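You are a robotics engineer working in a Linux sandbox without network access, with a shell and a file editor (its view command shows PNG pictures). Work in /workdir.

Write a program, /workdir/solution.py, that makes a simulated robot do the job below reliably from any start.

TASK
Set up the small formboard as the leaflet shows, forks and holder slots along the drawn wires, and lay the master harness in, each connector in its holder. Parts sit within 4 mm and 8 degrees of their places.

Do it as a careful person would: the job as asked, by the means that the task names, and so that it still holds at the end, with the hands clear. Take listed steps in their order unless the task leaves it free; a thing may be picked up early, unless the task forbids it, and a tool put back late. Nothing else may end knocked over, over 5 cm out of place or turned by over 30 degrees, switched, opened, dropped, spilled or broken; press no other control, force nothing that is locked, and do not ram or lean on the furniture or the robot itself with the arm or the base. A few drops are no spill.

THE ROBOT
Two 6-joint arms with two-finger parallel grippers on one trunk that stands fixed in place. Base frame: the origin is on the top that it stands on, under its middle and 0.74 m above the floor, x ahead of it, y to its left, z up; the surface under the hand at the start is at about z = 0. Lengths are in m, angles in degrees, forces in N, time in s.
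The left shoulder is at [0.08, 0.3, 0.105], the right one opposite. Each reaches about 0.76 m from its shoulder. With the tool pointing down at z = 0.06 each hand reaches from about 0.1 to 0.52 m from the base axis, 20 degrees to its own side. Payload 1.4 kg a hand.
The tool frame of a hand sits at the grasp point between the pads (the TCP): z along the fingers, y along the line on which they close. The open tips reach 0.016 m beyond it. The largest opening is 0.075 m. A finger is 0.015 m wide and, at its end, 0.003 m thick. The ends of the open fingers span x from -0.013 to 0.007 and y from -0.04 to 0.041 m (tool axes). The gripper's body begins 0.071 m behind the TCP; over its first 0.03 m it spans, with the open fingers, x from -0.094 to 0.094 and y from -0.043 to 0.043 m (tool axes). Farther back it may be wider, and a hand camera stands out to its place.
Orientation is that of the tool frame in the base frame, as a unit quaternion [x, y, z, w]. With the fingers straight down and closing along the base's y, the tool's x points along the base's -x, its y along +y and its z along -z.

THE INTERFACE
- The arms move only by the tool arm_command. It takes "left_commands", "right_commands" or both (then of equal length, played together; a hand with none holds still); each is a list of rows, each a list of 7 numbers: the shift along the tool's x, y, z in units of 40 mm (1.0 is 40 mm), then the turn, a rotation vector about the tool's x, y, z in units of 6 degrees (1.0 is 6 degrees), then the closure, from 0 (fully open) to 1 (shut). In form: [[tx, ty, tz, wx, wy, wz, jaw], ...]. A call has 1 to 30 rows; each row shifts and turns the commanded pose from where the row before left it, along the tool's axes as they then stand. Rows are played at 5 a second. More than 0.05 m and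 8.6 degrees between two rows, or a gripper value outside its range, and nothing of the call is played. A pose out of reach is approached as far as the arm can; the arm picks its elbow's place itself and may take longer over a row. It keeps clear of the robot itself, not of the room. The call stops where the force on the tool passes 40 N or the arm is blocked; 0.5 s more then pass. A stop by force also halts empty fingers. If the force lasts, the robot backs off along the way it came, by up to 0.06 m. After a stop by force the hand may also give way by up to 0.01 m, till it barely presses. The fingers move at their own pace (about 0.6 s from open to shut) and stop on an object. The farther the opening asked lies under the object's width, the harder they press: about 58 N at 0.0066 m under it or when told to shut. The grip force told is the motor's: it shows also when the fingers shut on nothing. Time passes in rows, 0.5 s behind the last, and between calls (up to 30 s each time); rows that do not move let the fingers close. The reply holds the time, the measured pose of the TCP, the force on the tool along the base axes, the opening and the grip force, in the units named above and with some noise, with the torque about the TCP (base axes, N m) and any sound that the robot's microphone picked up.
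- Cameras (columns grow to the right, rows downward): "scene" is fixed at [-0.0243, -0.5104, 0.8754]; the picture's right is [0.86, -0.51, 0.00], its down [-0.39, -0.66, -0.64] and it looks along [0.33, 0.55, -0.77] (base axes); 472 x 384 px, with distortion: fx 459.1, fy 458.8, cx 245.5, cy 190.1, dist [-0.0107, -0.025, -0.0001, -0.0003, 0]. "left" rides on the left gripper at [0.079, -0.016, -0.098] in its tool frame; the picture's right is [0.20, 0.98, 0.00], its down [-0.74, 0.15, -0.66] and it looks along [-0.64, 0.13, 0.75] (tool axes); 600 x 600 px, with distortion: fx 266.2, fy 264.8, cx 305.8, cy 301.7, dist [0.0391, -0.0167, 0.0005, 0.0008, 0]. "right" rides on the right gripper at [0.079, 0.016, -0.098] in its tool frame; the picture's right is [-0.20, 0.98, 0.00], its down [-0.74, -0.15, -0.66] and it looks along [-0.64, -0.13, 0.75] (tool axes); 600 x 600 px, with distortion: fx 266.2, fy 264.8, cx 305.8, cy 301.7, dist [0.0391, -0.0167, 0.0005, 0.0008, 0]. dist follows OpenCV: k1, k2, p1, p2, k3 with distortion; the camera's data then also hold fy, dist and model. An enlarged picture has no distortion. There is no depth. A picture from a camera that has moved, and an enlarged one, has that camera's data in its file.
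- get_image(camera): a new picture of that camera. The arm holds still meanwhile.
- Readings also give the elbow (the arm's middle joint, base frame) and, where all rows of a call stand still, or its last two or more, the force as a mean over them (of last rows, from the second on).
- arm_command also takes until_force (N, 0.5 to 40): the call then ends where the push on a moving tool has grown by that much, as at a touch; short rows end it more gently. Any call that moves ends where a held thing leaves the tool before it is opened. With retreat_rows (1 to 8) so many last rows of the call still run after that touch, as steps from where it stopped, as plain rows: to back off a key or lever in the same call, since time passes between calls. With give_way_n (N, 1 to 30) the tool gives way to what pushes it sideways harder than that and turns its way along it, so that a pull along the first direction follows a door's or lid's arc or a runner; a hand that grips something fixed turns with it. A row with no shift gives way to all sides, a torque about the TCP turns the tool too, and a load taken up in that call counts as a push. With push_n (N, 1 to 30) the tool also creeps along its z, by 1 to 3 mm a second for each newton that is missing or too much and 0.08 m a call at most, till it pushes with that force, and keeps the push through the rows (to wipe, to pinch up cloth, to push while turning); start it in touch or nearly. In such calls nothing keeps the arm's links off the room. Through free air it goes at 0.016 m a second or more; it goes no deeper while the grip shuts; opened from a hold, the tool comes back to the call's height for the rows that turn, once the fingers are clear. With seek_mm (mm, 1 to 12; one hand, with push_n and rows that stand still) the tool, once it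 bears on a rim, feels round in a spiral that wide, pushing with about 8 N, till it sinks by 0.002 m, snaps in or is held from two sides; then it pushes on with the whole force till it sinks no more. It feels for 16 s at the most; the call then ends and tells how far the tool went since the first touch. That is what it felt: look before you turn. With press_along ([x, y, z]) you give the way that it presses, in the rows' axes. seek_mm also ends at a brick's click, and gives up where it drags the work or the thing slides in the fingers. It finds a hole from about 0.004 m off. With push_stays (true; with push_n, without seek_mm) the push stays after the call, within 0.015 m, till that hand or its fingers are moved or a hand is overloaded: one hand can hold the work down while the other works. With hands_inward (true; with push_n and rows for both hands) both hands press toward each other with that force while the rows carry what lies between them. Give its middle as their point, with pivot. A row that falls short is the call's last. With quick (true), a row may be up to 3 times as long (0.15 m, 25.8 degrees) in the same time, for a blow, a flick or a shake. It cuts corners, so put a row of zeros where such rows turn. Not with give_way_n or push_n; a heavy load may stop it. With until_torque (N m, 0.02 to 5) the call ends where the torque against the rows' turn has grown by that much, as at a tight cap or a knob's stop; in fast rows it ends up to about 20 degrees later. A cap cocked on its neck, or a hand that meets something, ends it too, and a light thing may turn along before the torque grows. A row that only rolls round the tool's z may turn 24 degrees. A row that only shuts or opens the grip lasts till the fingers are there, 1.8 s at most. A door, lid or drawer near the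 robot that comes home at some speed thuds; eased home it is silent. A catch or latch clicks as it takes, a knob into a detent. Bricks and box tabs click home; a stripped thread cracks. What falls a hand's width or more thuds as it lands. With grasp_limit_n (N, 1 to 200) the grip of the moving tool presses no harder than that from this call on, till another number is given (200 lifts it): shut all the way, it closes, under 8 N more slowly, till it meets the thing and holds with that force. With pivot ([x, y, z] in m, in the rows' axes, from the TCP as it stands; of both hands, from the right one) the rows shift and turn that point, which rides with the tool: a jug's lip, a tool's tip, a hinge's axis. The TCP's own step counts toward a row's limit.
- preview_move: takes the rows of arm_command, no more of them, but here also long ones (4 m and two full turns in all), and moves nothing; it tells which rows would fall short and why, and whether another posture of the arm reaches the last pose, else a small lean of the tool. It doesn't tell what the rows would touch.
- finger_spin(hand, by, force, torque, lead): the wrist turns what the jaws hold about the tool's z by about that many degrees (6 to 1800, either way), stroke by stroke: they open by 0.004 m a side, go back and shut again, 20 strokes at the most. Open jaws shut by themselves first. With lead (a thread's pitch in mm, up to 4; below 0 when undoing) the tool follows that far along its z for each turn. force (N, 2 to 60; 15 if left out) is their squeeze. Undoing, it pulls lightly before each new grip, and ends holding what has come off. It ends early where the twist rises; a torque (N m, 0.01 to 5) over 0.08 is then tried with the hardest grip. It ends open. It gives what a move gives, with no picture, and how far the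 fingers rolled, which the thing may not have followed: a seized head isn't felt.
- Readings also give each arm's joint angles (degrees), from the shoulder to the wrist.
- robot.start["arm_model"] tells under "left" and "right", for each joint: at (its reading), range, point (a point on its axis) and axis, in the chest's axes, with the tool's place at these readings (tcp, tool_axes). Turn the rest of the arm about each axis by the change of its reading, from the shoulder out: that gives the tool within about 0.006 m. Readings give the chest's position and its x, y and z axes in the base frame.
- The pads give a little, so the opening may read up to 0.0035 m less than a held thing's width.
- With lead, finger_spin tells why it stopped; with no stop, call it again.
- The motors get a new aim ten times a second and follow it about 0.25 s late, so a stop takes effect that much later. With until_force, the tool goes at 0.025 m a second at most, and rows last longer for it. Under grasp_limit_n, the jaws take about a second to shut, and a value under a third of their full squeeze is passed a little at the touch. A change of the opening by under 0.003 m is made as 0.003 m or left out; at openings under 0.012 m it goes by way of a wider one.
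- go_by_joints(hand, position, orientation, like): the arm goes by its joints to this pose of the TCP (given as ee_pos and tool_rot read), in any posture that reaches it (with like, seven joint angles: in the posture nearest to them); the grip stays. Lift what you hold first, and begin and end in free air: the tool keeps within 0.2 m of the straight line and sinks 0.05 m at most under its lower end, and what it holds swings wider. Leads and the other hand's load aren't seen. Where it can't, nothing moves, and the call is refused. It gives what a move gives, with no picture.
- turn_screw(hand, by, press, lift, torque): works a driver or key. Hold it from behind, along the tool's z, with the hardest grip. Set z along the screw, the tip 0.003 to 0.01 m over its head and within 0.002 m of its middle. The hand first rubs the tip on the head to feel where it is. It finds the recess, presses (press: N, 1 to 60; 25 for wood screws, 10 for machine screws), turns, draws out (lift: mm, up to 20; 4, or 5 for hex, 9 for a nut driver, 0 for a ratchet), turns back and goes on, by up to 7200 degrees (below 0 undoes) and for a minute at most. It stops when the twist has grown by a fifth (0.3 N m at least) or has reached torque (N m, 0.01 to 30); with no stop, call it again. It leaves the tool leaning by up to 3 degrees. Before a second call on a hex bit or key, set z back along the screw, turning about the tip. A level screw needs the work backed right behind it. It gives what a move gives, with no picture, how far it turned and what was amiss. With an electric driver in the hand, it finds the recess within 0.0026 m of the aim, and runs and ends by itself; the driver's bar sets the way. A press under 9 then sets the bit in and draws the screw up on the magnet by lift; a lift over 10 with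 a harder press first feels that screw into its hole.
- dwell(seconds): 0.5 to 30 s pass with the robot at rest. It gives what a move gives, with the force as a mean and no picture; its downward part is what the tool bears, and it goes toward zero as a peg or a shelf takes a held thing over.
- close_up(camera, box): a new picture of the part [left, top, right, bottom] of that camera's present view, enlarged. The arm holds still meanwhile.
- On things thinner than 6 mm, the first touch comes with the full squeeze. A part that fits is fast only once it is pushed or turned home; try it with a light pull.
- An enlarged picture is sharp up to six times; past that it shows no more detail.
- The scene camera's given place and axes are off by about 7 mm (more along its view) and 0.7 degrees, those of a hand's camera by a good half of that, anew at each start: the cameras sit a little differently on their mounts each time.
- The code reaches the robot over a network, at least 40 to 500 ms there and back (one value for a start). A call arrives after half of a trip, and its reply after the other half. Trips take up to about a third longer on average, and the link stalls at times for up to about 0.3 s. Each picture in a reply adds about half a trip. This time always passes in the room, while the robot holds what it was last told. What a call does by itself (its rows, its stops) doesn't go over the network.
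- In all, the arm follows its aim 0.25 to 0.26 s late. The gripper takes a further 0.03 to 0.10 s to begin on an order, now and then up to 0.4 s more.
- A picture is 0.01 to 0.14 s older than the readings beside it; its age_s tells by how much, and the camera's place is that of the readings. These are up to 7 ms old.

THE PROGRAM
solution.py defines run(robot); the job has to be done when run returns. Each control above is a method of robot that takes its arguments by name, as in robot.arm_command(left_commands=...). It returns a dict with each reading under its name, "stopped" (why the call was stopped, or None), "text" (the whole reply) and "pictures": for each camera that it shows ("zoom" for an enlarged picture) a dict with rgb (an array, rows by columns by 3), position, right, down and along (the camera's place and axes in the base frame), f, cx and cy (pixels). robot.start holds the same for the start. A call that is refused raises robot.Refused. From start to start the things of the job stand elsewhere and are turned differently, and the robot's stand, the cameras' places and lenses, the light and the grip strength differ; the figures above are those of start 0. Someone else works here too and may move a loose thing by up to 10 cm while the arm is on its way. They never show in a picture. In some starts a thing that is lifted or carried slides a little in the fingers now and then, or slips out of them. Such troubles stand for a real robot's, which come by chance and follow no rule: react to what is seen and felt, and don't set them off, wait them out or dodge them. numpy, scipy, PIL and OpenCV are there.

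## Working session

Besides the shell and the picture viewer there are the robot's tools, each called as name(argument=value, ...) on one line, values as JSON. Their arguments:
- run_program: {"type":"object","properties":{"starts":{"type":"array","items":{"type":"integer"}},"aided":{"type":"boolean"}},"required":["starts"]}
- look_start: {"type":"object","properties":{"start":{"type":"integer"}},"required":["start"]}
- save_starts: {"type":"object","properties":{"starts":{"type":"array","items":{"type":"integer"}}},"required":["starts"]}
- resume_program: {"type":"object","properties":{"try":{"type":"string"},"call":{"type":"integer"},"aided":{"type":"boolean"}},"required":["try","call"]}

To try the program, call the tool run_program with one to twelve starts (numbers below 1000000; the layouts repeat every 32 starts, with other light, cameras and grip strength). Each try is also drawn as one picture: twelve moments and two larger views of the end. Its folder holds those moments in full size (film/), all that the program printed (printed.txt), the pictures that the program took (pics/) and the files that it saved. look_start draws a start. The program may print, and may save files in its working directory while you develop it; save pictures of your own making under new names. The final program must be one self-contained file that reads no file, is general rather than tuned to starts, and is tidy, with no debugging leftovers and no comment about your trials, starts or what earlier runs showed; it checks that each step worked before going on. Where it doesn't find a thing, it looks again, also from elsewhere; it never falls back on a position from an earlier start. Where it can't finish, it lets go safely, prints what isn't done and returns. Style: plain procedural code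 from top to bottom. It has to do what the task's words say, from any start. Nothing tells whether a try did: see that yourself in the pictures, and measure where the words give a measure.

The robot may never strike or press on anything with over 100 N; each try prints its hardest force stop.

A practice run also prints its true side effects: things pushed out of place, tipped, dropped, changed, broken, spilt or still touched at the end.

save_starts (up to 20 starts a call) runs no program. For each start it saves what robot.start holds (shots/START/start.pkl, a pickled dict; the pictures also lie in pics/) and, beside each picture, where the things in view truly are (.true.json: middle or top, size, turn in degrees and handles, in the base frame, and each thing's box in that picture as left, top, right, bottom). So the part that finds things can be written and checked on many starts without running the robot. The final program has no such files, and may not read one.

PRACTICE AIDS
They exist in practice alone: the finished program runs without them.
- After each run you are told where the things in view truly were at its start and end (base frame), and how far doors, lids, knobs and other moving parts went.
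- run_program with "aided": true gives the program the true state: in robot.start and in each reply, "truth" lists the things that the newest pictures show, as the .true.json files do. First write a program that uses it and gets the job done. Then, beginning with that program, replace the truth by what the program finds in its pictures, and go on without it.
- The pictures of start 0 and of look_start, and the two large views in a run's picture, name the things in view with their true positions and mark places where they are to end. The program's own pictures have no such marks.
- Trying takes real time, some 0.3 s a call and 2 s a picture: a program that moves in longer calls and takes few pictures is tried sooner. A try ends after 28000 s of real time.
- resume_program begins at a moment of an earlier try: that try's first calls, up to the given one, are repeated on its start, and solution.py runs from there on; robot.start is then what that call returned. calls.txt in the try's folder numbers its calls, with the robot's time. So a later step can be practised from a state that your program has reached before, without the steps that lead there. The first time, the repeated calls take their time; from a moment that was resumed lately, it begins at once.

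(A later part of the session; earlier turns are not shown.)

```bash
cd /workdir/dev; cat src/05_parts.py src/06_clear.py src/07_move.py
```

```text
# ---------------------------------------------------------------- the parts and the harness

def peg_piece():
    return loft((0, -4.75, 4.75, -4.75, 4.75), (2.1 - PEG_LENGTH, -4.75, 4.75, -4.75, 4.75), (-PEG_LENGTH, -3, 3, -3, 3))


def fork_pieces():
    return [bevelled(7, 11.5, 13.3)] + mirrored(loft((13.3, -7, 7, 6.5, 11.5), (34.8, -7, 7, 6.5, 11.5), (40.1, -7, 7, 10, 11.5)))


def holder_pieces():
    walls = [(10, 4), (20, 4), (25, 1.5)]
    return ([bevelled(18.5, 16.5, 10), loft(*[(z, -18.5, wall - 18.5, -16.5, 16.5) for z, wall in walls])]
            + mirrored(loft(*[(z, -14.5, 14.5, 16.5 - wall, 16.5) for z, wall in walls]))
            + mirrored(loft(*[(z, 18.5 - wall, 18.5, 7.5, 16.5) for z, wall in walls])))


def resting_turns(spins):
    """Ways that a part may rest: upright, leaning or lying (by tilt, bearing and spin), or upside down."""
    tilt, bearing, spin = grid(np.array([22, 45, 67, 90]), np.arange(0, 360, 15), np.array(spins)) * DEG
    yaws = turn(Z, np.arange(0, 180, 10 if len(spins) > 1 else 180) * DEG)
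    return np.concatenate([yaws, turn(Z, bearing) @ turn(Y, tilt) @ turn(Z, spin), yaws @ turn(X, np.pi)])


def grasp_pose(spin, tilt, along, aside, height):
    """The tool in the axes of a thing, with the middle of its pads at this place on the thing's faces."""
    return turn(Z, spin) @ shift(along, aside, height) @ turn(Y, np.pi - tilt) @ shift(z=-8 * MM)


def face_grasps(shape, spin, aside, width, is_round):
    """Grasps on two opposite faces of a part, each with a cost by how well the pads bear and the camera sees."""
    tilt, along, height = grid(np.r_[-145, -120:121:10, 145] * DEG, np.arange(-12, 13, 3) * MM,
                               np.arange(9 * MM, shape.points[:, 2].max(), (7 if is_round else 3) * MM))
    poses = grasp_pose(spin, tilt, along, aside, height)
    pad_x, pad_z = grid(np.arange(-6, 6.1, 1.5) * MM, np.arange(-9, 15.1, 1.5) * MM)
    pad, inward = carry(poses, np.column_stack([pad_x, 0 * pad_x, pad_z])), (width / 2 - 0.5 * MM) * poses[0, :3, 1]
    bearing = np.all([height_over(pad + side * inward, shape.planes[:len(shape.body)]) < 0 for side in (-1, 1)], 0)
    area = bearing.sum(1) * (6.0 if is_round else 2.25)
    off_axis = np.abs(np.sum(pad @ turn(Z, spin)[:3, 0] * bearing, 1)) / np.maximum(bearing.sum(1), 1)
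    costs = 90 / np.maximum(area, 1) + off_axis / (8 * MM) + np.abs(along) / (30 * MM) + 0.4 * (tilt / (50 * DEG)) ** 2
    costs += (tilt < -5 * DEG) * (1.5 if is_round else 0.7) + 3 * (width < THIN)
    keep = (area > 60) & (off_axis < 9 * MM) & (np.abs(along) < (4 + np.abs(tilt) / DEG / 6) * MM)
    if width < THIN:
        fingers = both_fingers(width + 2 * LEAST_GAP)
        keep[keep] = (height_over(carry(poses[keep], fingers[:, :3]), shape.planes) - fingers[:, 3]).min(1) > 2 * MM
    return [(turned @ pose, width, cost) for turned in turn(Z, np.arange(0, 360, 15 if is_round else 180) * DEG)
            for pose, cost in zip(poses[keep], costs[keep])]


def grasp_table(grasps):
    poses, widths, costs = (np.array(column) for column in zip(*grasps))
    return Record(poses=poses, widths=widths, costs=costs)


def askew_grasps(grasps, corners):
    """Grasps that meet the faces at an angle, for a part that can't be reached squarely."""
    return grasp_table([(turned @ pose, 2 * np.abs(corners @ (turned @ pose)[:3, 1]).max(), cost + 4 + abs(skew) / 15)
                        for skew in (-30, -15, 15, 30) for turned in [turn(Z, skew * DEG)]
                        for pose, width, cost in grasps if width > THIN and cost < 2.2])


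def part_kind(body, symmetry, faces, blob=None):
    """A part has its origin at its shoulder, z up its body, its peg below, and x along the wire.

    It is grasped on pairs of faces: (their heading, how far their middle lies aside, their distance).
    """
    corners = np.vstack(body) / MM
    low, high = corners.min(0), corners.max(0)
    steps = [np.linspace(a + 3, b - 3, int((b - a) / 7) + 1) for a, b in zip(low, high)]
    balls = [(*point, 3.5) for point in grid(*steps).T] + [(0, 0, -4, 5.5), (0, 0, -9, 5.5)]
    shape, is_round = solid(body, [peg_piece()]), symmetry == 4
    grasps = [grasp for spin, aside, width in faces for grasp in face_grasps(shape, spin * DEG, aside * MM, width * MM, is_round)]
    return Record(shape=shape, symmetry=symmetry, boxes=[(low, high), ((-5, -5, -PEG_LENGTH), (5, 5, 0))],
                  balls=np.array(balls) * MM, middle=np.array([0, 0, high[2] / 2 * MM]), blob=blob or body,
                  turns=resting_turns([0] if is_round else range(0, 180, 30)), grasps=grasp_table(grasps),
                  askew=None if is_round else askew_grasps(grasps, corners * MM))


# The harness has the axes of the board, with its origin on the middle line of its trunk.
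TRUNK_RADIUS, BRANCH_RADIUS, SLEEVE_RADIUS, CONNECTOR_HALF = 4.5, 3.5, 6.5, np.array([13.0, 11.0, 9.0])
TUBES = [(-140, 0, 140, 0, TRUNK_RADIUS), (-70, 0, -70, 60, BRANCH_RADIUS), (60, 0, 60, 58, BRANCH_RADIUS),
         (72, 70, 135, 70, BRANCH_RADIUS), (0, 0, 0, -58, BRANCH_RADIUS), (-12, -70, -85, -70, BRANCH_RADIUS),
         (60, 59, 71, 70, BRANCH_RADIUS), (0, -59, -11, -70, BRANCH_RADIUS)]
SLEEVES = [(x - 10, 0, x + 10, 0, SLEEVE_RADIUS) for x in (-70, 0, 60)]
HARNESS_ON_TABLE, HARNESS_ON_BOARD = 9 * MM, 19 * MM


def tube_piece(x0, y0, x1, y1, radius):
    along = shift(x0 * MM, y0 * MM) @ turn(Z, np.arctan2(y1 - y0, x1 - x0)) @ turn(Y, 90 * DEG)
    return carry(along, lathe((0, radius), (np.hypot(x1 - x0, y1 - y0), radius)))


def harness_grasps(boxes):
    """Grasps across the tubes near the middle of the harness, where the fingers clear the rest of it."""
    grasps = []
    for index, (x0, y0, x1, y1, radius) in enumerate(TUBES[:6]):
        spin, tilt, along, height = grid(np.array([0, np.pi]), np.arange(-20, 41, 10) * DEG,
                                         np.arange(8, np.hypot(x1 - x0, y1 - y0) - 7, 4) * MM, np.array([2, 4]) * MM)
        tube = shift(x0 * MM, y0 * MM) @ turn(Z, np.arctan2(y1 - y0, x1 - x0))
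        tools = tube @ shift(along) @ grasp_pose(spin, tilt, 0, 0, height)
        fingers = np.vstack([both_fingers(2 * (radius + gap) * MM) for gap in (0, 4, 8)])
        rest = [box(np.eye(4), *corners) for corners in boxes[:index] + boxes[index + 1:]]
        clearance = np.concatenate([box_clearance(carry(part, fingers[:, :3]), fingers[:, 3], rest) for part in np.array_split(tools, 8)])
        lever = length(tools[:, :2, 3])
        costs = lever / 0.025 + height / (8 * MM) + (tilt / (45 * DEG)) ** 2 + 3 * MM / clearance.clip(MM)
        keep = (clearance > 2 * MM) & (lever < 0.1)
        grasps += [(tool, 2 * radius * MM, cost) for tool, cost in zip(tools[keep], costs[keep])]
    return grasp_table(grasps)


def harness_kind():
    boxes = [((min(x0, x1) - r * (y0 != y1), min(y0, y1) - r * (x0 != x1), -r),
              (max(x0, x1) + r * (y0 != y1), max(y0, y1) + r * (x0 != x1), r)) for x0, y0, x1, y1, r in TUBES + SLEEVES]
    balls = [(*point, 0, r + 1) for x0, y0, x1, y1, r in TUBES for point in points_along((x0, y0), (x1, y1), 12)]
    connectors = []
    for _, x, y, angle in STEPS[3]:
        half = CONNECTOR_HALF[[1, 0, 2]] if angle % 180 else CONNECTOR_HALF
        boxes.append(((x, y, 0) - half, (x, y, 0) + half))
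        balls += [(x + dx, y + dy, 0, 10) for dx in (-5, 5) for dy in (-5, 5)]
        connectors.append(loft(*[(z, x - half[0], x + half[0], y - half[1], y + half[1]) for z in (-half[2], half[2])]))
    shape = solid([tube_piece(*tube) for tube in TUBES + SLEEVES], connectors, 3 * MM)
    return Record(shape=shape, symmetry=1, boxes=boxes, balls=np.array(balls) * MM, middle=np.zeros(3),
                  grasps=harness_grasps(boxes), askew=None)


HOLDER = part_kind(holder_pieces(), 1, [(0, 0, 33), (90, 0, 37), (0, -14.5, 4), (0, 14.5, 4)],
                   [loft(*[(z, -18.5, 18.5, -16.5, 16.5) for z in (0, 25)])])
KINDS = {"fork": part_kind(fork_pieces(), 2, [(0, 0, 23), (90, 0, 14), (0, -9, 5), (0, 9, 5)]),
         "post": part_kind([lathe((0, 7.5), (31.5, 7.5), (39.2, 4))], 4, [(0, 0, 15)]),
         "harness": harness_kind(), **dict.fromkeys(HOLDERS, HOLDER)}


# ---------------------------------------------------------------- keeping clear

ROBOT_BOXES = [box(np.eye(4), (-50, -50, 0), (50, 50, 42)), box(np.eye(4), (-36, -36, 0), (36, 36, 90)),
               box(shift(z=0.07) @ turn(Y, -20 * DEG), (-26, -26, 0), (26, 26, 700))]
GUARDED = [box(base, (-x, -y, -150), (x, y, top - 105))
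           for base in ARM_BASE.values() for x, y, top in ((28, 104, 41), (22, 40, 143))]
TABLE = box(np.eye(4), (-2000, -2000, -100), (2000, 2000, 0))
PALM_BALLS = np.array([ball for y in (-34, -11, 11, 34) for ball in ball_row((-86, y, -77), (-2, y, -77), 15, 17)]
                      + ball_row((-44, 0, -105), (-44, 0, -175), 35, 20) + [(-84, 0, -100, 24)]
                      + ball_row((-10, 0, -122), (65, 0, -117), 14, 12)) * MM
LINK_BALLS = [np.array(rows) * MM for rows in (
    ball_row((0, 0, 110), (0, 0, 264), 48, 40),
    ball_row((-30, 0, 50), (0, 0, 252), 46, 40),
    ball_row((0, 0, 0), (0, 0, 74), 42, 40) + ball_row((-30, 0, 35), (-70, 0, 72), 46, 30))]
OWN_BOXES = [[box(np.eye(4), (-34, -40, -33), (34, 40, 90)), box(np.eye(4), (-42, -42, 90), (42, 42, 264))],
             [box(np.eye(4), (-55, -36, 0), (30, 36, 215))]]


def hand_balls(arm, tools, opening, load=None):
    """The balls of a hand and its load at each pose of the tool: their centres, their radii and which are fingers."""
    cube = np.array(list(itertools.product((-6, 6), (-6, 6), (-20, -7)))) * MM
    camera = np.column_stack([carry(arm.mount, cube), np.full(8, 6.5 * MM)])
    balls = np.vstack([FINGER_BALLS, FINGER_BALLS * [1, -1, 1, 1], PALM_BALLS, camera] + ([] if load is None else [load]))
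    spreading = np.pad(np.repeat([0.5, -0.5], len(FINGER_BALLS)), (0, len(balls) - 2 * len(FINGER_BALLS)))
    apart = tools[:, :3, 1] * np.reshape(opening, (-1, 1))
    return carry(tools, balls[:, :3]) + spreading[:, None] * apart[:, None], balls[:, 3], spreading != 0


def guard_clearance(arm, joints, opening):
    """For each posture, how far the hand stays outside the zone that the robot itself keeps it out of."""
    centres, radii, is_finger = hand_balls(arm, tool_pose(arm.side, joints, NO_ERRORS), opening)
    return box_clearance(centres, radii + np.where(is_finger, 19, 13) * MM, GUARDED)


def arm_clearance(arm, joints, obstacles, opening, load=None):
    """For each posture, how far the arm and what it carries (balls) stay from the boxes and from itself."""
    links = link_poses(arm.side, joints, arm.errors)
    centres, radii, is_finger = hand_balls(arm, links[3], opening, load)
    clearance = box_clearance(centres, radii, obstacles)
    limbs = np.concatenate([carry(link, balls[:, :3]) for link, balls in zip(links, LINK_BALLS)], -2)
    others = [obstacle for obstacle in obstacles if getattr(obstacle, "side", None) != arm.side]
    clearance = np.minimum(clearance, box_clearance(limbs, np.vstack(LINK_BALLS)[:, 3], others))
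    outer = ~is_finger | (np.arange(len(radii)) % 8 == 0)
    for link, boxes in zip(links, OWN_BOXES):
        clearance = np.minimum(clearance, box_clearance(carry(inverse(link), centres[:, outer]), radii[outer], boxes))
    return clearance


def base_boxes(arm):
    """An arm's foot plate, its column, and the room in which its shoulder turns."""
    base = ARM_BASE[arm.side] @ shift(*arm.errors[BASE_TWIST][:2], -0.105)
    boxes = [box(base, (-39, -103, 0), (39, 103, 6)), box(base, (-36, -36, 0), (36, 36, 72)),
             box(base, (-46, -50, 72), (56, 50, 145))]
    for obstacle in boxes:
        obstacle.side = arm.side
    return boxes


def arm_boxes(arm, joints):
    upper, fore, wrist, tool = link_poses(arm.side, joints, arm.errors)
    return [box(upper, (-55, -55, 0), (55, 55, 315)), box(fore, (-85, -50, -40), (50, 50, 300)),
            box(wrist, (-115, -50, -40), (50, 50, 120)), box(tool, (-105, -75, -170), (15, 75, 25)),
            box(tool, (0, -40, -140), (110, 40, -85))]


def plate_boxes(job):
    return [box(pose, (-half[0], -half[1], -top), (*half, 0))
            for pose, half, top in ((job.board, BOARD_HALF, BOARD_TOP), (job.block, BLOCK_HALF, BLOCK_TOP))
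            if pose is not None]


def leaflet_boxes(job):
    """The leaflet and its stand; as long as it isn't found, all the room where it may be."""
    if job.leaflet is None:
        return [box(shift(0.48) @ turn(Y, 90 * DEG - LEAFLET_SLOPE), (0, -300, 0), (200, 600, 310))]
    half = LEAFLET_WIDTH / 2 + 3
    return [box(job.leaflet @ turn(X, LEAFLET_SLOPE), (-half, 0, -25), (half, LEAFLET_HEIGHT + 8, 3)),
            box(job.leaflet, (-half, 0, 0), (half, LEAFLET_DEPTH + 3, 7)),
            box(job.leaflet, (-half + 20, 120, 0), (half - 20, LEAFLET_DEPTH + 3, 220))]


def room_boxes(job):
    """What lies beyond the table, in whose middle the board is: crates, a pillar and the next bench."""
    middle = shift(0.3, 0.2) if job.board is None else shift(*job.board[:2, 3])
    return [box(middle, (420, -2000, 0), (900, 2000, 900)), box(middle, (295, -2000, 0), (900, -645, 900)),
            box(middle, (-900, -2000, 0), (900, -920, 900))]


def standing_boxes(job, arm, once_parked=False):
    """What stands tall around an arm: the leaflet and the rest of the robot."""
    other = job.arms["left" if arm.side == "right" else "right"]
    return (ROBOT_BOXES + base_boxes(arm)[:2] + base_boxes(other) + leaflet_boxes(job)
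            + arm_boxes(other, PARKED[other.side] if once_parked else other.joints))


def thing_boxes(things):
    return [box(thing.pose, low, high) for thing in things for low, high in KINDS[thing.kind].boxes]


def others_than(job, thing):
    return [other for other in job.things if other is not thing]


def obstacles_for(job, arm, thing=None):
    """All that an arm has to keep clear of while it handles a thing, with the other arm parked."""
    fixed = [TABLE] + room_boxes(job) + standing_boxes(job, arm, True) + plate_boxes(job)
    return fixed + thing_boxes(others_than(job, thing))


def airspace_for(job, arm):
    """Obstacles for travel: the hand also keeps above anything that could stand on the table."""
    floor = box(np.eye(4), (-2000, -2000, -100), (2000, 2000, 64 if arm.calibrated else 82))
    tall = [thing for thing in job.things if thing.pose[2, 3] > 0.018]
    return [floor] + room_boxes(job) + standing_boxes(job, arm) + thing_boxes(tall)


# ---------------------------------------------------------------- moving

TRAVEL_MARGIN = 5 * MM


def play(job, arm, rows, **options):
    """Play rows (twists of the tool) with the arm's present opening; return why it stopped, if it did."""
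    closure = float(np.clip(1 - arm.opening / FULL_OPENING, 0, 1)) if arm.load is None else 1.0
    rows = [[*(row[:3] / 0.04).tolist(), *(row[3:] / (6 * DEG)).tolist(), closure] for row in np.array(rows)]
    for first in range(0, len(rows), 30):
        job.reply = job.robot.arm_command(**{arm.side + "_commands": rows[first:first + 30]}, **options)
        arm.joints = solve_joints(arm.side, read_tool(job.reply, arm.side), NO_ERRORS)
        if job.reply["stopped"]:
            return job.reply["stopped"]
    return None


def rows_through(arm, postures, speed):
    """Rows that lead along a dense list of postures, at a share of the top speed and with soft ends.

    A nearly stretched arm starts to swing when it is hurried, so it goes slowly.
    """
    poses = tool_pose(arm.side, postures, NO_ERRORS)
    distance, angle = pose_gap(poses[:-1], poses[1:])
    effort = np.max([distance / 0.04, angle / (7 * DEG), np.abs(np.diff(postures, axis=0)).max(1) / (10 * DEG)], 0)
    speeds = np.minimum(speed, np.interp(postures[1:, 2], [28 * DEG, 50 * DEG], [0.22, 1.0]))
    progress = np.concatenate([[0], np.cumsum(effort / speeds + 1e-9)])
    count = int(np.ceil(progress[-1] + 1.0))
    pace = np.cumsum(np.minimum(1, np.minimum(np.arange(count) + 1, count - np.arange(count)) / 2))
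    stops = np.concatenate([[0], pace / pace[-1] * progress[-1]])
    joints = np.column_stack([np.interp(stops, progress, column) for column in postures.T])
    poses = tool_pose(arm.side, joints, NO_ERRORS)
    return list(to_twist(inverse(poses[:-1]) @ poses[1:]))


def joint_line(*postures):
    legs = [np.linspace(a, b, int(np.abs(b - a).max() / (2 * DEG)) + 2)[1:] for a, b in zip(postures, postures[1:])]
    return np.vstack([postures[0]] + legs)


def straight_line(arm, goal, start=None):
    """The postures that take the tool straight to a pose."""
    start = tool_of(arm) if start is None else start
    twist = to_twist(inverse(start) @ goal)
    count = int(max(length(twist[:3]) / (4 * MM), length(twist[3:]) / (2 * DEG))) + 2
    return joints_for(arm, start @ from_twist(np.outer(np.linspace(0, 1, count), twist)))


def follow(job, arm, poses, speed=0.35, **options):
    """Take the tool along straight lines through poses; return why it stopped, if it did."""
    path = np.vstack([arm.joints] + [straight_line(arm, goal, start)[1:] for start, goal in zip([None, *poses], poses)])
    if joint_room(path).min() < -3 * DEG:
        return "out of reach"
    return play(job, arm, rows_through(arm, path, speed) + [np.zeros(6)], **options)


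def settle(job, arm, goal, tolerance=0.7 * MM):
    """Make up for what the soft joints have left between the tool and its goal; return what is left."""
    for _ in range(3):
        distance, angle = pose_gap(tool_of(arm), goal)
        is_bearing = job.reply[arm.side + "_force"][2] > 7 and tool_of(arm)[2, 3] > goal[2, 3]
        if distance + 0.04 * angle < tolerance + 0.3 * MM or is_bearing or follow(job, arm, [goal]):
            break
    return pose_gap(tool_of(arm), goal)[0]


def load_balls(arm):
    if arm.load is None:
        return None
    balls = KINDS[arm.load.kind].balls
    return np.column_stack([carry(arm.load.in_hand, balls[:, :3]), balls[:, 3]])


def find_path(job, arm, goal, obstacles):
    """Postures from the present one to the goal that keep clear, or come no nearer than the ends are."""
    def clearance(postures):
        return arm_clearance(arm, postures, obstacles, max(arm.opening, job.reply[arm.side + "_width"]), load_balls(arm))

    def is_free(*corners):
        path = joint_line(*corners)
        from_start, from_goal = np.abs(path - arm.joints).max(1), np.abs(path - goal).max(1)
        needed = np.minimum(TRAVEL_MARGIN, np.minimum(ends[0] + 0.03 * from_start, ends[1] + 0.03 * from_goal) - MM)
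        return all(np.all(clearance(path[part]) >= needed[part]) for part in (np.s_[2::4], np.s_[:]))

    def raised(joints):
        return [np.clip(joints + np.array([0, -lift, -lift * fold, lift * (1 + fold) / 2, 0, 0]) * DEG,
                        JOINTS_LOW, JOINTS_HIGH) for lift, fold in ((8, 0), (10, 1), (22, 0), (8, 3), (40, -0.4))]

    ends = clearance(np.array([arm.joints, goal]))
    if is_free(arm.joints, goal):
        return joint_line(arm.joints, goal)
    starts = [joints for joints in raised(arm.joints) if is_free(arm.joints, joints)] + [arm.joints]
    goals = [joints for joints in raised(goal) if is_free(joints, goal)] + [goal]
    for first, last in itertools.product(starts, goals):
        if is_free(first, last):
            return joint_line(arm.joints, first, last, goal)
    for attempt in range(300):
        first, last = starts[job.random.integers(len(starts))], goals[job.random.integers(len(goals))]
        between = (first + last) / 2 + job.random.normal(0, (15 + attempt / 6) * DEG, 6)
        between = np.clip(between, JOINTS_LOW, JOINTS_HIGH)
        if 95 * DEG < between[1:4].sum() < 235 * DEG and is_free(first, between, last):
            return joint_line(arm.joints, first, between, last, goal)
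    return None


def travel(job, arm, goal):
    """Go to a posture through free air; return whether the arm got there."""
    path = find_path(job, arm, goal, airspace_for(job, arm)) if joint_room(goal) > -3 * DEG else None
    if path is None:
        return False
    stopped = play(job, arm, rows_through(arm, path, 1.0 if arm.load is None else 0.7) + [np.zeros(6)] * 2)
    return not stopped and pose_gap(tool_of(arm), tool_of(arm, goal))[0] < 0.015


def set_opening(job, arm, opening, **options):
    arm.opening = opening
    play(job, arm, [np.zeros(6)] * 3, **options)
    return job.reply[arm.side + "_width"]


def park(job, arm):
    return np.abs(arm.joints - PARKED[arm.side]).max() < 5 * DEG or travel(job, arm, PARKED[arm.side])


def use_arm(job, arm):
    """Make room for an arm by parking the other one; return whether that worked."""
    return all(park(job, other) for other in job.arms.values() if other is not arm)


# ---------------------------------------------------------------- choosing viewpoints

def viewpoints(job, arm, point, distances=(0.16, 0.3), count=1500):
    """Free postures from which the camera sees a point clear of the fingers, with the ways to the camera."""
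    draw = job.random.uniform
    rays = unit(np.column_stack([draw(-0.45, 0.45, count), draw(-0.85, -0.3, count), np.ones(count)]))
    bearing = np.arctan2(*(point - ARM_BASE[arm.side][:3, 3])[1::-1])
    tools = (turn(Z, bearing + draw(-115, 115, count) * DEG) @ turn(Y, draw(120, 205, count) * DEG)
             @ turn(X, draw(-35, 35, count) * DEG))
    aims = carry(mount_of(arm), rays * draw(*distances, count)[:, None])
    tools[:, :3, 3] = point - np.einsum("nij,nj->ni", tools[:, :3, :3], aims)
    joints = joints_for(arm, tools)
    eyes = (tools @ mount_of(arm))[:, :3, 3]
    keep = (joint_room(joints) > 2 * DEG) & (unit(eyes - point)[:, 2] > 0.5)
    keep &= ~sight_blocked(eyes, point + 0.01 * UP, standing_boxes(job, arm))
    joints, eyes = joints[keep], eyes[keep]
    keep = arm_clearance(arm, joints, airspace_for(job, arm), arm.opening, load_balls(arm)) > TRAVEL_MARGIN + 3 * MM
    return joints[keep], eyes[keep] - point


def joint_travel(arm, joints):
    return np.abs((joints - arm.joints) * [2, 2, 2, 1, 1, 1]).max(-1)


def go_to_best(job, arm, postures, costs):
    """Travel to the cheapest posture that can be reached; return its index, or None."""
    for index in np.argsort(costs)[:4]:
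        if travel(job, arm, postures[index]):
            return index
    return None
```

```bash
cd /workdir/dev; cat src/08_calibrate.py src/09_survey.py
```

```text
# ---------------------------------------------------------------- calibrating on the board

MARKED = ("red", "orange", "yellow", "green", "fork")
FLAT = [0, 1, 5]
VIEW_NOISE = spread(0.4 * MM, 0.1 * DEG)


def plate_view(picture, obstacles=()):
    """A picture made ready for fitting the board or the block, with all that stands before them left out."""
    hidden = gripper_mask(picture, 3 * MM if picture.arm.calibrated else 8 * MM)
    return edge_view(picture, -np.log(balanced(picture).min(2) + 25), hidden, obstacles)


def colour_blobs(picture):
    """The kinds and the middle pixels of the patches that have the colour of a mark."""
    in_sight = ~gripper_mask(picture, 5 * MM)
    kinds, middles = [], []
    for kind in MARKED:
        mask = (in_sight & (colour_signal(picture, kind) > 0.4)).astype(np.uint8)
        for contour in cv2.findContours(mask, cv2.RETR_EXTERNAL, cv2.CHAIN_APPROX_SIMPLE)[0]:
            moments = cv2.moments(cv2.convexHull(contour))
            if moments["m00"] > 60:
                kinds.append(kind)
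                middles.append((moments["m10"] / moments["m00"], moments["m01"] / moments["m00"]))
    return np.array(kinds), np.array(middles)


def board_guesses(picture):
    """Poses of the board that put its marks on patches of their colours, the best first."""
    kinds, pixels = colour_blobs(picture)
    if len(kinds) < 4:
        return []
    marks = np.array([(x, y, 0) for kind, x, y, _ in PLACES if kind in MARKED]) * MM
    same = np.array([kinds == place[0] for place in PLACES if place[0] in MARKED])
    spots = point_at_height(picture, pixels, BOARD_TOP * MM)
    poses = []
    for turned in turn(Z, np.arange(0, 360, 5) * DEG):
        poses += [shift(*(spots[blob] - carry_point(turned, marks[mark]))) @ turned for mark, blob in np.argwhere(same)]
    poses = np.array(poses)
    gaps = np.where(same, length(carry(poses, marks)[:, :, None] - spots), 1).min(2)
    poses = poses[np.argsort(-np.exp(-(gaps / 0.018) ** 2).sum(1))[:25]]
    to_camera, stiffness, rated = inverse(camera_of(picture)), np.linalg.inv(spread(0.02, 5 * DEG)), []
    nudges = from_twist(np.vstack([np.zeros(6), 1e-5 * np.eye(6)]))
    for first in poses:
        pose = first
        for scale in (30, 20, 12, 8, 5):
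            seen = project(picture, carry(to_camera @ pose @ nudges, marks))
            distance = np.where(same, length(seen[0][:, None] - pixels), 1e4)
            miss = (pixels[distance.argmin(1)] - seen[0]).ravel()
            weight = np.exp(-(distance.min(1) / scale) ** 2)
            jacobian = (seen[1:] - seen[0]).reshape(6, -1).T / 1e-5
            weighted = jacobian.T * np.repeat(weight, 2) / 4
            pull = weighted @ miss + stiffness @ to_twist(inverse(pose) @ first)
            pose = pose @ from_twist(np.linalg.solve(weighted @ jacobian + stiffness, pull))
        rated.append((weight.sum(), pose))
    return [pose for score, pose in sorted(rated, key=lambda pair: -pair[0])[:3] if score > 3]


def find_board(picture):
    """Fit the board in a picture without relying on where it is thought to be."""
    view = plate_view(picture)
    for guess in board_guesses(picture):
        fit = fit_shape([view], BOARD, guess, spread(0.02, 5 * DEG), (12, 9, 7, 5, 4, 3, 2, 2))
        if fit.match > 0.82 and fit.count > 150:
            return fit
    return None


def bare_colours(job, picture):
    """The colours that a picture shows on the bare parts of the board."""
    bare = np.array([(x, y, 0) for x in range(-170, 171, 10) for y in (-25, 22, 100)]) * MM
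    pixels = project(picture, carry(inverse(camera_of(picture)) @ job.board, bare))
    colours = sample(np.where(gripper_mask(picture, 8 * MM)[..., None], np.nan, picture.rgb).astype(np.float32),
                     pixels[None], np.nan)[0]
    return colours[np.isfinite(colours).all(1)]


def add_sighting(job, picture, plate, fit):
    """Keep how a camera saw the board or the block, for calibration."""
    local = inverse(camera_of(picture)) @ fit.pose
    to_plate = twist_map(inverse(local) @ shift(z=0.15))
    covariance = np.linalg.inv(fit.information / 4 + np.linalg.inv(spread(0.05, 10 * DEG)))
    covariance = covariance + to_plate @ VIEW_NOISE @ to_plate.T
    job.sightings.append(Record(arm=picture.arm, joints=picture.joints, plate=plate, from_plate=inverse(local),
                                whiten=np.linalg.inv(np.linalg.cholesky(covariance))))


def camera_jacobian(arm, joints):
    """How the camera's pose, in its own axes, changes with each of the arm's errors."""
    errors = arm.errors + np.vstack([NO_ERRORS, 1e-6 * np.eye(len(NO_ERRORS))])
    cameras = tool_pose(arm.side, joints[:, None], errors) @ arm.mount @ from_twist(errors[:, CAMERA_TWIST])
    return cameras[:, 0], np.swapaxes(to_twist(inverse(cameras[:, :1]) @ cameras[:, 1:]), 1, 2) / 1e-6


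def calibrate(job):
    """Find the errors of both arms and the poses of the board and the block that best explain all sightings."""
    count = len(NO_ERRORS)
    spans = {"left": np.s_[:count], "right": np.s_[count:2 * count], "board": np.s_[-6:-3], "block": np.s_[-3:]}
    stiffness = 1 / np.concatenate([ERROR_SIZES, ERROR_SIZES, np.ones(6)]) ** 2
    for _ in range(4):
        normal = np.diag(stiffness)
        pull = -stiffness * np.concatenate([job.arms["left"].errors, job.arms["right"].errors, np.zeros(6)])
        for arm in job.arms.values():
            sightings = [sighting for sighting in job.sightings if sighting.arm is arm]
            if not sightings:
                continue
            cameras, slopes = camera_jacobian(arm, np.array([sighting.joints for sighting in sightings]))
            for sighting, camera, slope in zip(sightings, cameras, slopes):
                local = inverse(camera) @ getattr(job, sighting.plate)
                miss = sighting.whiten @ to_twist(sighting.from_plate @ local)
                jacobian = np.zeros((6, len(stiffness)))
                jacobian[:, spans[arm.side]] = -sighting.whiten @ twist_map(inverse(local)) @ slope
                jacobian[:, spans[sighting.plate]] = sighting.whiten[:, FLAT]
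                sighting.miss = length(miss)
                weight = 1 / np.sqrt(1 + miss @ miss / 16)
                normal += weight * jacobian.T @ jacobian
                pull -= weight * jacobian.T @ miss
        step = np.linalg.solve(normal, pull)
        for side, arm in job.arms.items():
            arm.errors = arm.errors + step[spans[side]]
            arm.doubt = np.linalg.inv(normal)[spans[side], spans[side]]
        for plate in ("board", "block"):
            if getattr(job, plate) is not None:
                x, y, angle = step[spans[plate]]
                setattr(job, plate, getattr(job, plate) @ shift(x, y) @ turn(Z, angle))


def laid_flat(pose, height):
    return shift(pose[0, 3], pose[1, 3], height) @ turn(Z, heading(pose))


def calibrate_arm(job, arm):
    """Look at the board from the postures that tell most about the arm; return whether that worked."""
    use_arm(job, arm)
    colours = []
    for attempt in range(24):
        spot = [0.33, job.random.uniform(-0.1, 0.3), 0] if job.board is None else carry_point(
            job.board, [job.random.uniform(-0.15, 0.15), job.random.uniform(-0.05, 0.05), 0])
        postures, _ = viewpoints(job, arm, np.array(spot), (0.14, 0.32) if colours else (0.25, 0.34), 800)
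        if len(postures) == 0:
            continue
        slopes = camera_jacobian(arm, postures)[1]
        news = np.linalg.slogdet(VIEW_NOISE + slopes @ arm.doubt @ np.swapaxes(slopes, 1, 2))[1]
        if go_to_best(job, arm, postures, 0.3 * joint_travel(arm, postures) - news) is None:
            continue
        picture = take_picture(job, arm)
        fit = find_board(picture)
        if fit is None:
            continue
        if job.board is None:
            job.board = laid_flat(fit.pose, BOARD_TOP * MM)
        add_sighting(job, picture, "board", fit)
        calibrate(job)
        job.pictures.append(picture)
        colours.append(bare_colours(job, picture))
        if len(colours) == 10:
            break
    arm.calibrated = len(colours) >= 6
    if arm.calibrated:
        arm.gain = CREAM / np.median(np.vstack(colours), 0)
    return arm.calibrated


# ---------------------------------------------------------------- surveying the table

TABLE_X, TABLE_Y = (-0.04, 0.70), (-0.56, 0.82)
MAP_STEP = 4 * MM
MAP_X, MAP_Y = np.arange(*TABLE_X, MAP_STEP), np.arange(*TABLE_Y, MAP_STEP)


def map_points(height):
    return np.dstack(np.broadcast_arrays(MAP_X[:, None], MAP_Y, height))


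def screens(job, picture):
    """The boxes that hide the table in a picture: the robot as it stood, and the leaflet once found."""
    boxes = ROBOT_BOXES + ([] if job.leaflet is None else leaflet_boxes(job))
    for side, arm in job.arms.items():
        boxes = boxes + base_boxes(arm) + arm_boxes(arm, picture.postures[side])[:3 if arm is picture.arm else 5]
    return boxes


def seen_pixels(job, picture, points, obstacles=()):
    """The pixels of points, and which of them the picture shows from near enough and steeply enough."""
    camera = camera_of(picture)
    local = carry(inverse(camera), points)
    pixels = project(picture, local)
    depth = depth_map(picture, screens(job, picture) + list(obstacles)) * ~gripper_mask(picture, 4 * MM)
    shown = (0.02 < local[..., 2]) & (local[..., 2] < sample(depth, pixels))
    return pixels, shown & (length(local) < 0.55) & (camera[2, 3] - points[..., 2] > 0.45 * length(local))


def survey(job, arm, around=None):
    """Take pictures till the arm's half of the table, or its part around a point, has been seen from three sides."""
    def worth(ways):
        """How much a look along these ways adds to what has been seen of each spot."""
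        news = np.min([np.ones(ways.shape[:-1])] + [np.where(shown, length(unit(ways) - way) / 0.35, 1)
                                                    for way, shown in looks], 0)
        return news * ramp(length(ways), 0.47, -0.16) * ramp(unit(ways)[..., 2], 0.55, 0.2)

    def count_in(picture):
        ways, shown = camera_of(picture)[:3, 3] - spots, seen_pixels(job, picture, spots, plate_boxes(job))[1]
        need[:] = np.maximum(need - shown * worth(ways), 0)
        looks.append((unit(ways), shown))

    spots = map_points(0.027)[4::8, 4::8].reshape(-1, 3)
    if around is None:
        spots = spots[(spots[:, 1] > 0) == (arm.side == "left")]
    else:
        spots = spots[length((spots - around)[:, :2]) < 0.17]
    need, looks = np.where((spots[:, 1] > 0.33) & (around is None), 1.5, 3.0), []
    for picture in job.pictures:
        count_in(picture)
    use_arm(job, arm)
    aims = spots[job.random.permutation(len(spots))[:60]]
    postures = np.vstack([arm.joints] + [viewpoints(job, arm, aim, (0.22, 0.36), 150)[0] for aim in aims])
    postures = postures[job.random.permutation(len(postures))[:500]]
    cameras = tool_of(arm, postures) @ mount_of(arm)
    local, eyes = carry(inverse(cameras), spots), cameras[:, None, :3, 3]
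    in_view = (np.abs(local[..., 0]) < local[..., 2]) & (np.abs(local[..., 1] / local[..., 2] + 0.6) < 0.45)
    in_view &= ~sight_blocked(eyes, spots, ROBOT_BOXES + base_boxes(arm) + leaflet_boxes(job) * (job.leaflet is not None))
    for _ in range(14):
        gains = (in_view * np.minimum(worth(eyes - spots), need)).sum(1)
        if gains.max() < 12:
            break
        index = go_to_best(job, arm, postures, -gains / (3 + joint_travel(arm, postures)))
        if index is not None:
            job.pictures.append(take_picture(job, arm))
            count_in(job.pictures[-1])
            need[in_view[index] & ~looks[-1][1]] /= 2


def table_map(job, height):
    """Seen from above: 1 where the pictures show bare table, -1 where they show white or grey."""
    total, count = 0, 0.5
    for picture in job.pictures:
        pixels, shown = seen_pixels(job, picture, map_points(height))
        signal = colour_signal(picture, "table") - colour_signal(picture, "pale")
        total, count = total + shown * sample(signal, pixels), count + shown
    return (total / count).astype(np.float32)


def map_values(chart, poses, points):
    spots = (carry(poses, np.array(points) * MM)[..., :2] - [MAP_X[0], MAP_Y[0]]) / MAP_STEP
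    return np.concatenate([sample(chart, part[..., ::-1]) for part in np.array_split(spots, len(spots) // 20000 + 1)])


def best_pictures(job, shape, pose):
    """The wide pictures that show most of a shape."""
    points = carry(pose, shape.points[::len(shape.points) // 100 + 1])[None]
    return sorted(job.pictures, key=lambda picture: -seen_pixels(job, picture, points)[1].sum())[:14]


def fit_outline(job, shape, pose, freedom, inside, least_match):
    """Refine a pose on the wide pictures; None unless they show that share of the shape's edges."""
    views = [edge_view(picture, colour_signal(picture, inside), gripper_mask(picture, 3 * MM),
                       screens(job, picture) + plate_boxes(job)) for picture in best_pictures(job, shape, pose)]
    fit = fit_shape(views, shape, pose, freedom, (8, 5, 3, 2), noise=spread(MM, 0.1 * DEG))
    return fit.pose if fit.match > least_match and fit.count > 200 else None


def find_block(job):
    """Look for the grey fixture block; the job can be done without it, if less easily."""
    chart = table_map(job, BLOCK_TOP * MM)
    on_board = np.abs(carry(inverse(job.board), map_points(0.0))[..., :2]) < np.multiply(BOARD_HALF, MM) + 0.005
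    chart[on_board.all(-1)] = 1
    x, y, angle = grid(np.arange(0.15, 0.56, 0.006), np.arange(-0.5, 0.6, 0.006), np.arange(-90, 90, 5) * DEG)
    poses = shift(x, y, BLOCK_TOP * MM) @ turn(Z, angle)
    poses = poses[map_values(chart, poses, [(u, v, 0) for u in (-110, 110) for v in (-60, 60)]).max(1) < 0]
    if len(poses) == 0:
        return
    rim = np.array([(u, v, 0) for u in np.linspace(-1, 1, 9) for v in np.linspace(-1, 1, 9) if max(abs(u), abs(v)) == 1])
    inside, outside = (map_values(chart, poses, rim * (np.add((*BLOCK_HALF, 0), gap))).mean(1) for gap in (-6, 9))
    freedom = spread([6 * MM, 6 * MM, 1e-5], [1e-5, 1e-5, 2 * DEG])
    job.block = fit_outline(job, BLOCK, poses[np.argmax(outside - inside)], freedom, "pale", 0.65)


def calibrate_on_block(job):
    """Widen the calibration by what the pictures show of the block."""
    for picture in job.pictures if job.block is not None else []:
        fit = fit_shape([plate_view(picture, screens(job, picture))], BLOCK, job.block, spread(3 * MM, DEG), (4, 3, 2))
        if fit.match > 0.75 and fit.count > 150:
            add_sighting(job, picture, "block", fit)
    calibrate(job)


def find_leaflet(job):
    """Find the foot of the leaflet, which stands behind the board."""
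    chart = table_map(job, 0.003)
    x, y, angle = grid(np.arange(0.15, 0.3, 0.004), np.arange(-0.2, 0.2, 0.005), np.arange(-16, 17, 2) * DEG)
    poses = laid_flat(job.board, 0.0) @ shift(y, x) @ turn(Z, angle)
    half = LEAFLET_WIDTH / 2
    along = np.linspace(8 - half, half - 8, 16)
    inside = map_values(chart, poses, [(u, 8, 0) for u in along]).mean(1)
    outside = map_values(chart, poses, [(u, -6, 0) for u in along]).mean(1)
    beside = map_values(chart, poses, [(u, 8, 0) for u in (-half - 12, half + 12)]).mean(1)
    lean = turn(X, LEAFLET_SLOPE)
    freedom = twist_map(inverse(lean)) @ spread([8 * MM, 6 * MM, 1e-5], [1e-5, 1e-5, 2 * DEG]) @ twist_map(inverse(lean)).T
    face = fit_outline(job, LEAFLET, poses[np.argmax(outside + beside / 3 - inside)] @ lean, freedom, "table", 0.42)
    job.leaflet = None if face is None else laid_flat(face, 0.0)


def on_plate(points, pose, half, margin=0.0):
    if pose is None:
        return np.zeros(np.shape(points)[:-1], bool)
    return np.all(np.abs(carry(inverse(pose), points)[..., :2]) < np.multiply(half, MM) + margin, -1)


def find_table(job):
    """Mark on the map how far the table reaches."""
    bare = cv2.morphologyEx((table_map(job, 0.0) > 0.5).astype(np.uint8), cv2.MORPH_OPEN, np.ones((5, 5), np.uint8))
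    job.table = np.zeros(bare.shape, np.uint8)
    if bare.any():
        cv2.fillConvexPoly(job.table, cv2.convexHull(cv2.findNonZero(bare)), 1)


def colour_votes(job, kinds, heights):
    """For each kind, height and spot of the map: the share of the pictures that show its colour there."""
    points = np.array([map_points(height) for height in heights], np.float32)
    hits, counts = np.zeros((2, len(kinds)) + points.shape[:-1], np.float32)
    for picture in job.pictures:
        pixels, shown = seen_pixels(job, picture, points, plate_boxes(job))
        to_camera = inverse(camera_of(picture))
        for index, kind in enumerate(kinds):
            known = outline(picture, to_camera @ job.board, mark_pieces(kind), 2)
            if kind in ("white", "harness"):
                known |= grown(depth_map(picture, screens(job, picture)) < 9, 3)
            for thing in job.things:
                if thing.kind in (kind, "harness") or (thing.kind, kind) == ("yellow", "post"):
                    known |= outline(picture, to_camera @ thing.pose, KINDS[thing.kind].shape.pieces, 3)
            counted = shown * sample(np.float32(~known), pixels)
            hits[index] += counted * sample(colour_signal(picture, kind), pixels)
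            counts[index] += counted
    return points, hits / (counts + 0.8) * job.table


def colour_spots(job, kinds):
    """For each kind, the points at which the pictures agree on its colour, the surest first."""
    points, votes = colour_votes(job, kinds, np.array([7, 20, 31, 42, 56]) * MM)
    spots = {}
    for kind, layers in zip(kinds, votes):
        blur = 1.6 if kind in HOLDERS else 0.7
        layers, spots[kind] = np.array([cv2.GaussianBlur(layer, (0, 0), blur) for layer in layers]), []
        while layers.max() > 0.25 and len(spots[kind]) < 14:
            near = length(points - points[np.unravel_index(layers.argmax(), layers.shape)]) < 0.027
            weights = np.maximum(layers[near] - 0.6 * layers.max(), 0)
            spots[kind].append(Record(point=weights @ points[near] / weights.sum(), votes=layers.max()))
            layers[length((points - spots[kind][-1].point)[..., :2]) < 0.025] = 0
            layers[near] = 0
    return spots


def harness_guess(job):
    """The pose of the harness that best covers the black in the pictures, however it may be tilted."""
    heights, points = np.arange(9, 82, 6) * MM, KINDS["harness"].balls[:, :3]
    layers = np.array([cv2.GaussianBlur(layer, (0, 0), 0.8) - cv2.GaussianBlur(layer, (0, 0), 5)
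                       for layer in colour_votes(job, ["harness"], heights)[1][0]])
    chart, rated = layers.max(0), []
    for turned in turn(Z, np.arange(0, 360, 2) * DEG):
        stencil = np.zeros((101, 101), np.float32)
        np.add.at(stencil, tuple(np.round(carry(turned, points)[:, :2].T / MAP_STEP).astype(int) + 50), 1)
        _, score, _, (column, row) = cv2.minMaxLoc(cv2.filter2D(chart, -1, stencil, borderType=cv2.BORDER_CONSTANT))
        rated.append((score, shift(MAP_X[row], MAP_Y[column]) @ turned))
    z, roll, pitch = grid(np.arange(9, 76, 3) * MM, np.arange(-24, 25, 4) * DEG, np.arange(-14, 15, 2) * DEG)
    poses = np.concatenate([flat @ shift(z=z) @ turn(X, roll) @ turn(Y, pitch)
                            for _, flat in sorted(rated, key=lambda pair: -pair[0])[:6]])
    cells = (carry(poses, points) - [MAP_X[0], MAP_Y[0], heights[0]]) / [MAP_STEP, MAP_STEP, heights[1] - heights[0]]
    return poses[map_coordinates(layers, np.moveaxis(cells[..., [2, 0, 1]] + [0.01, 0, 0], -1, 0), order=1).sum(1).argmax()]
```

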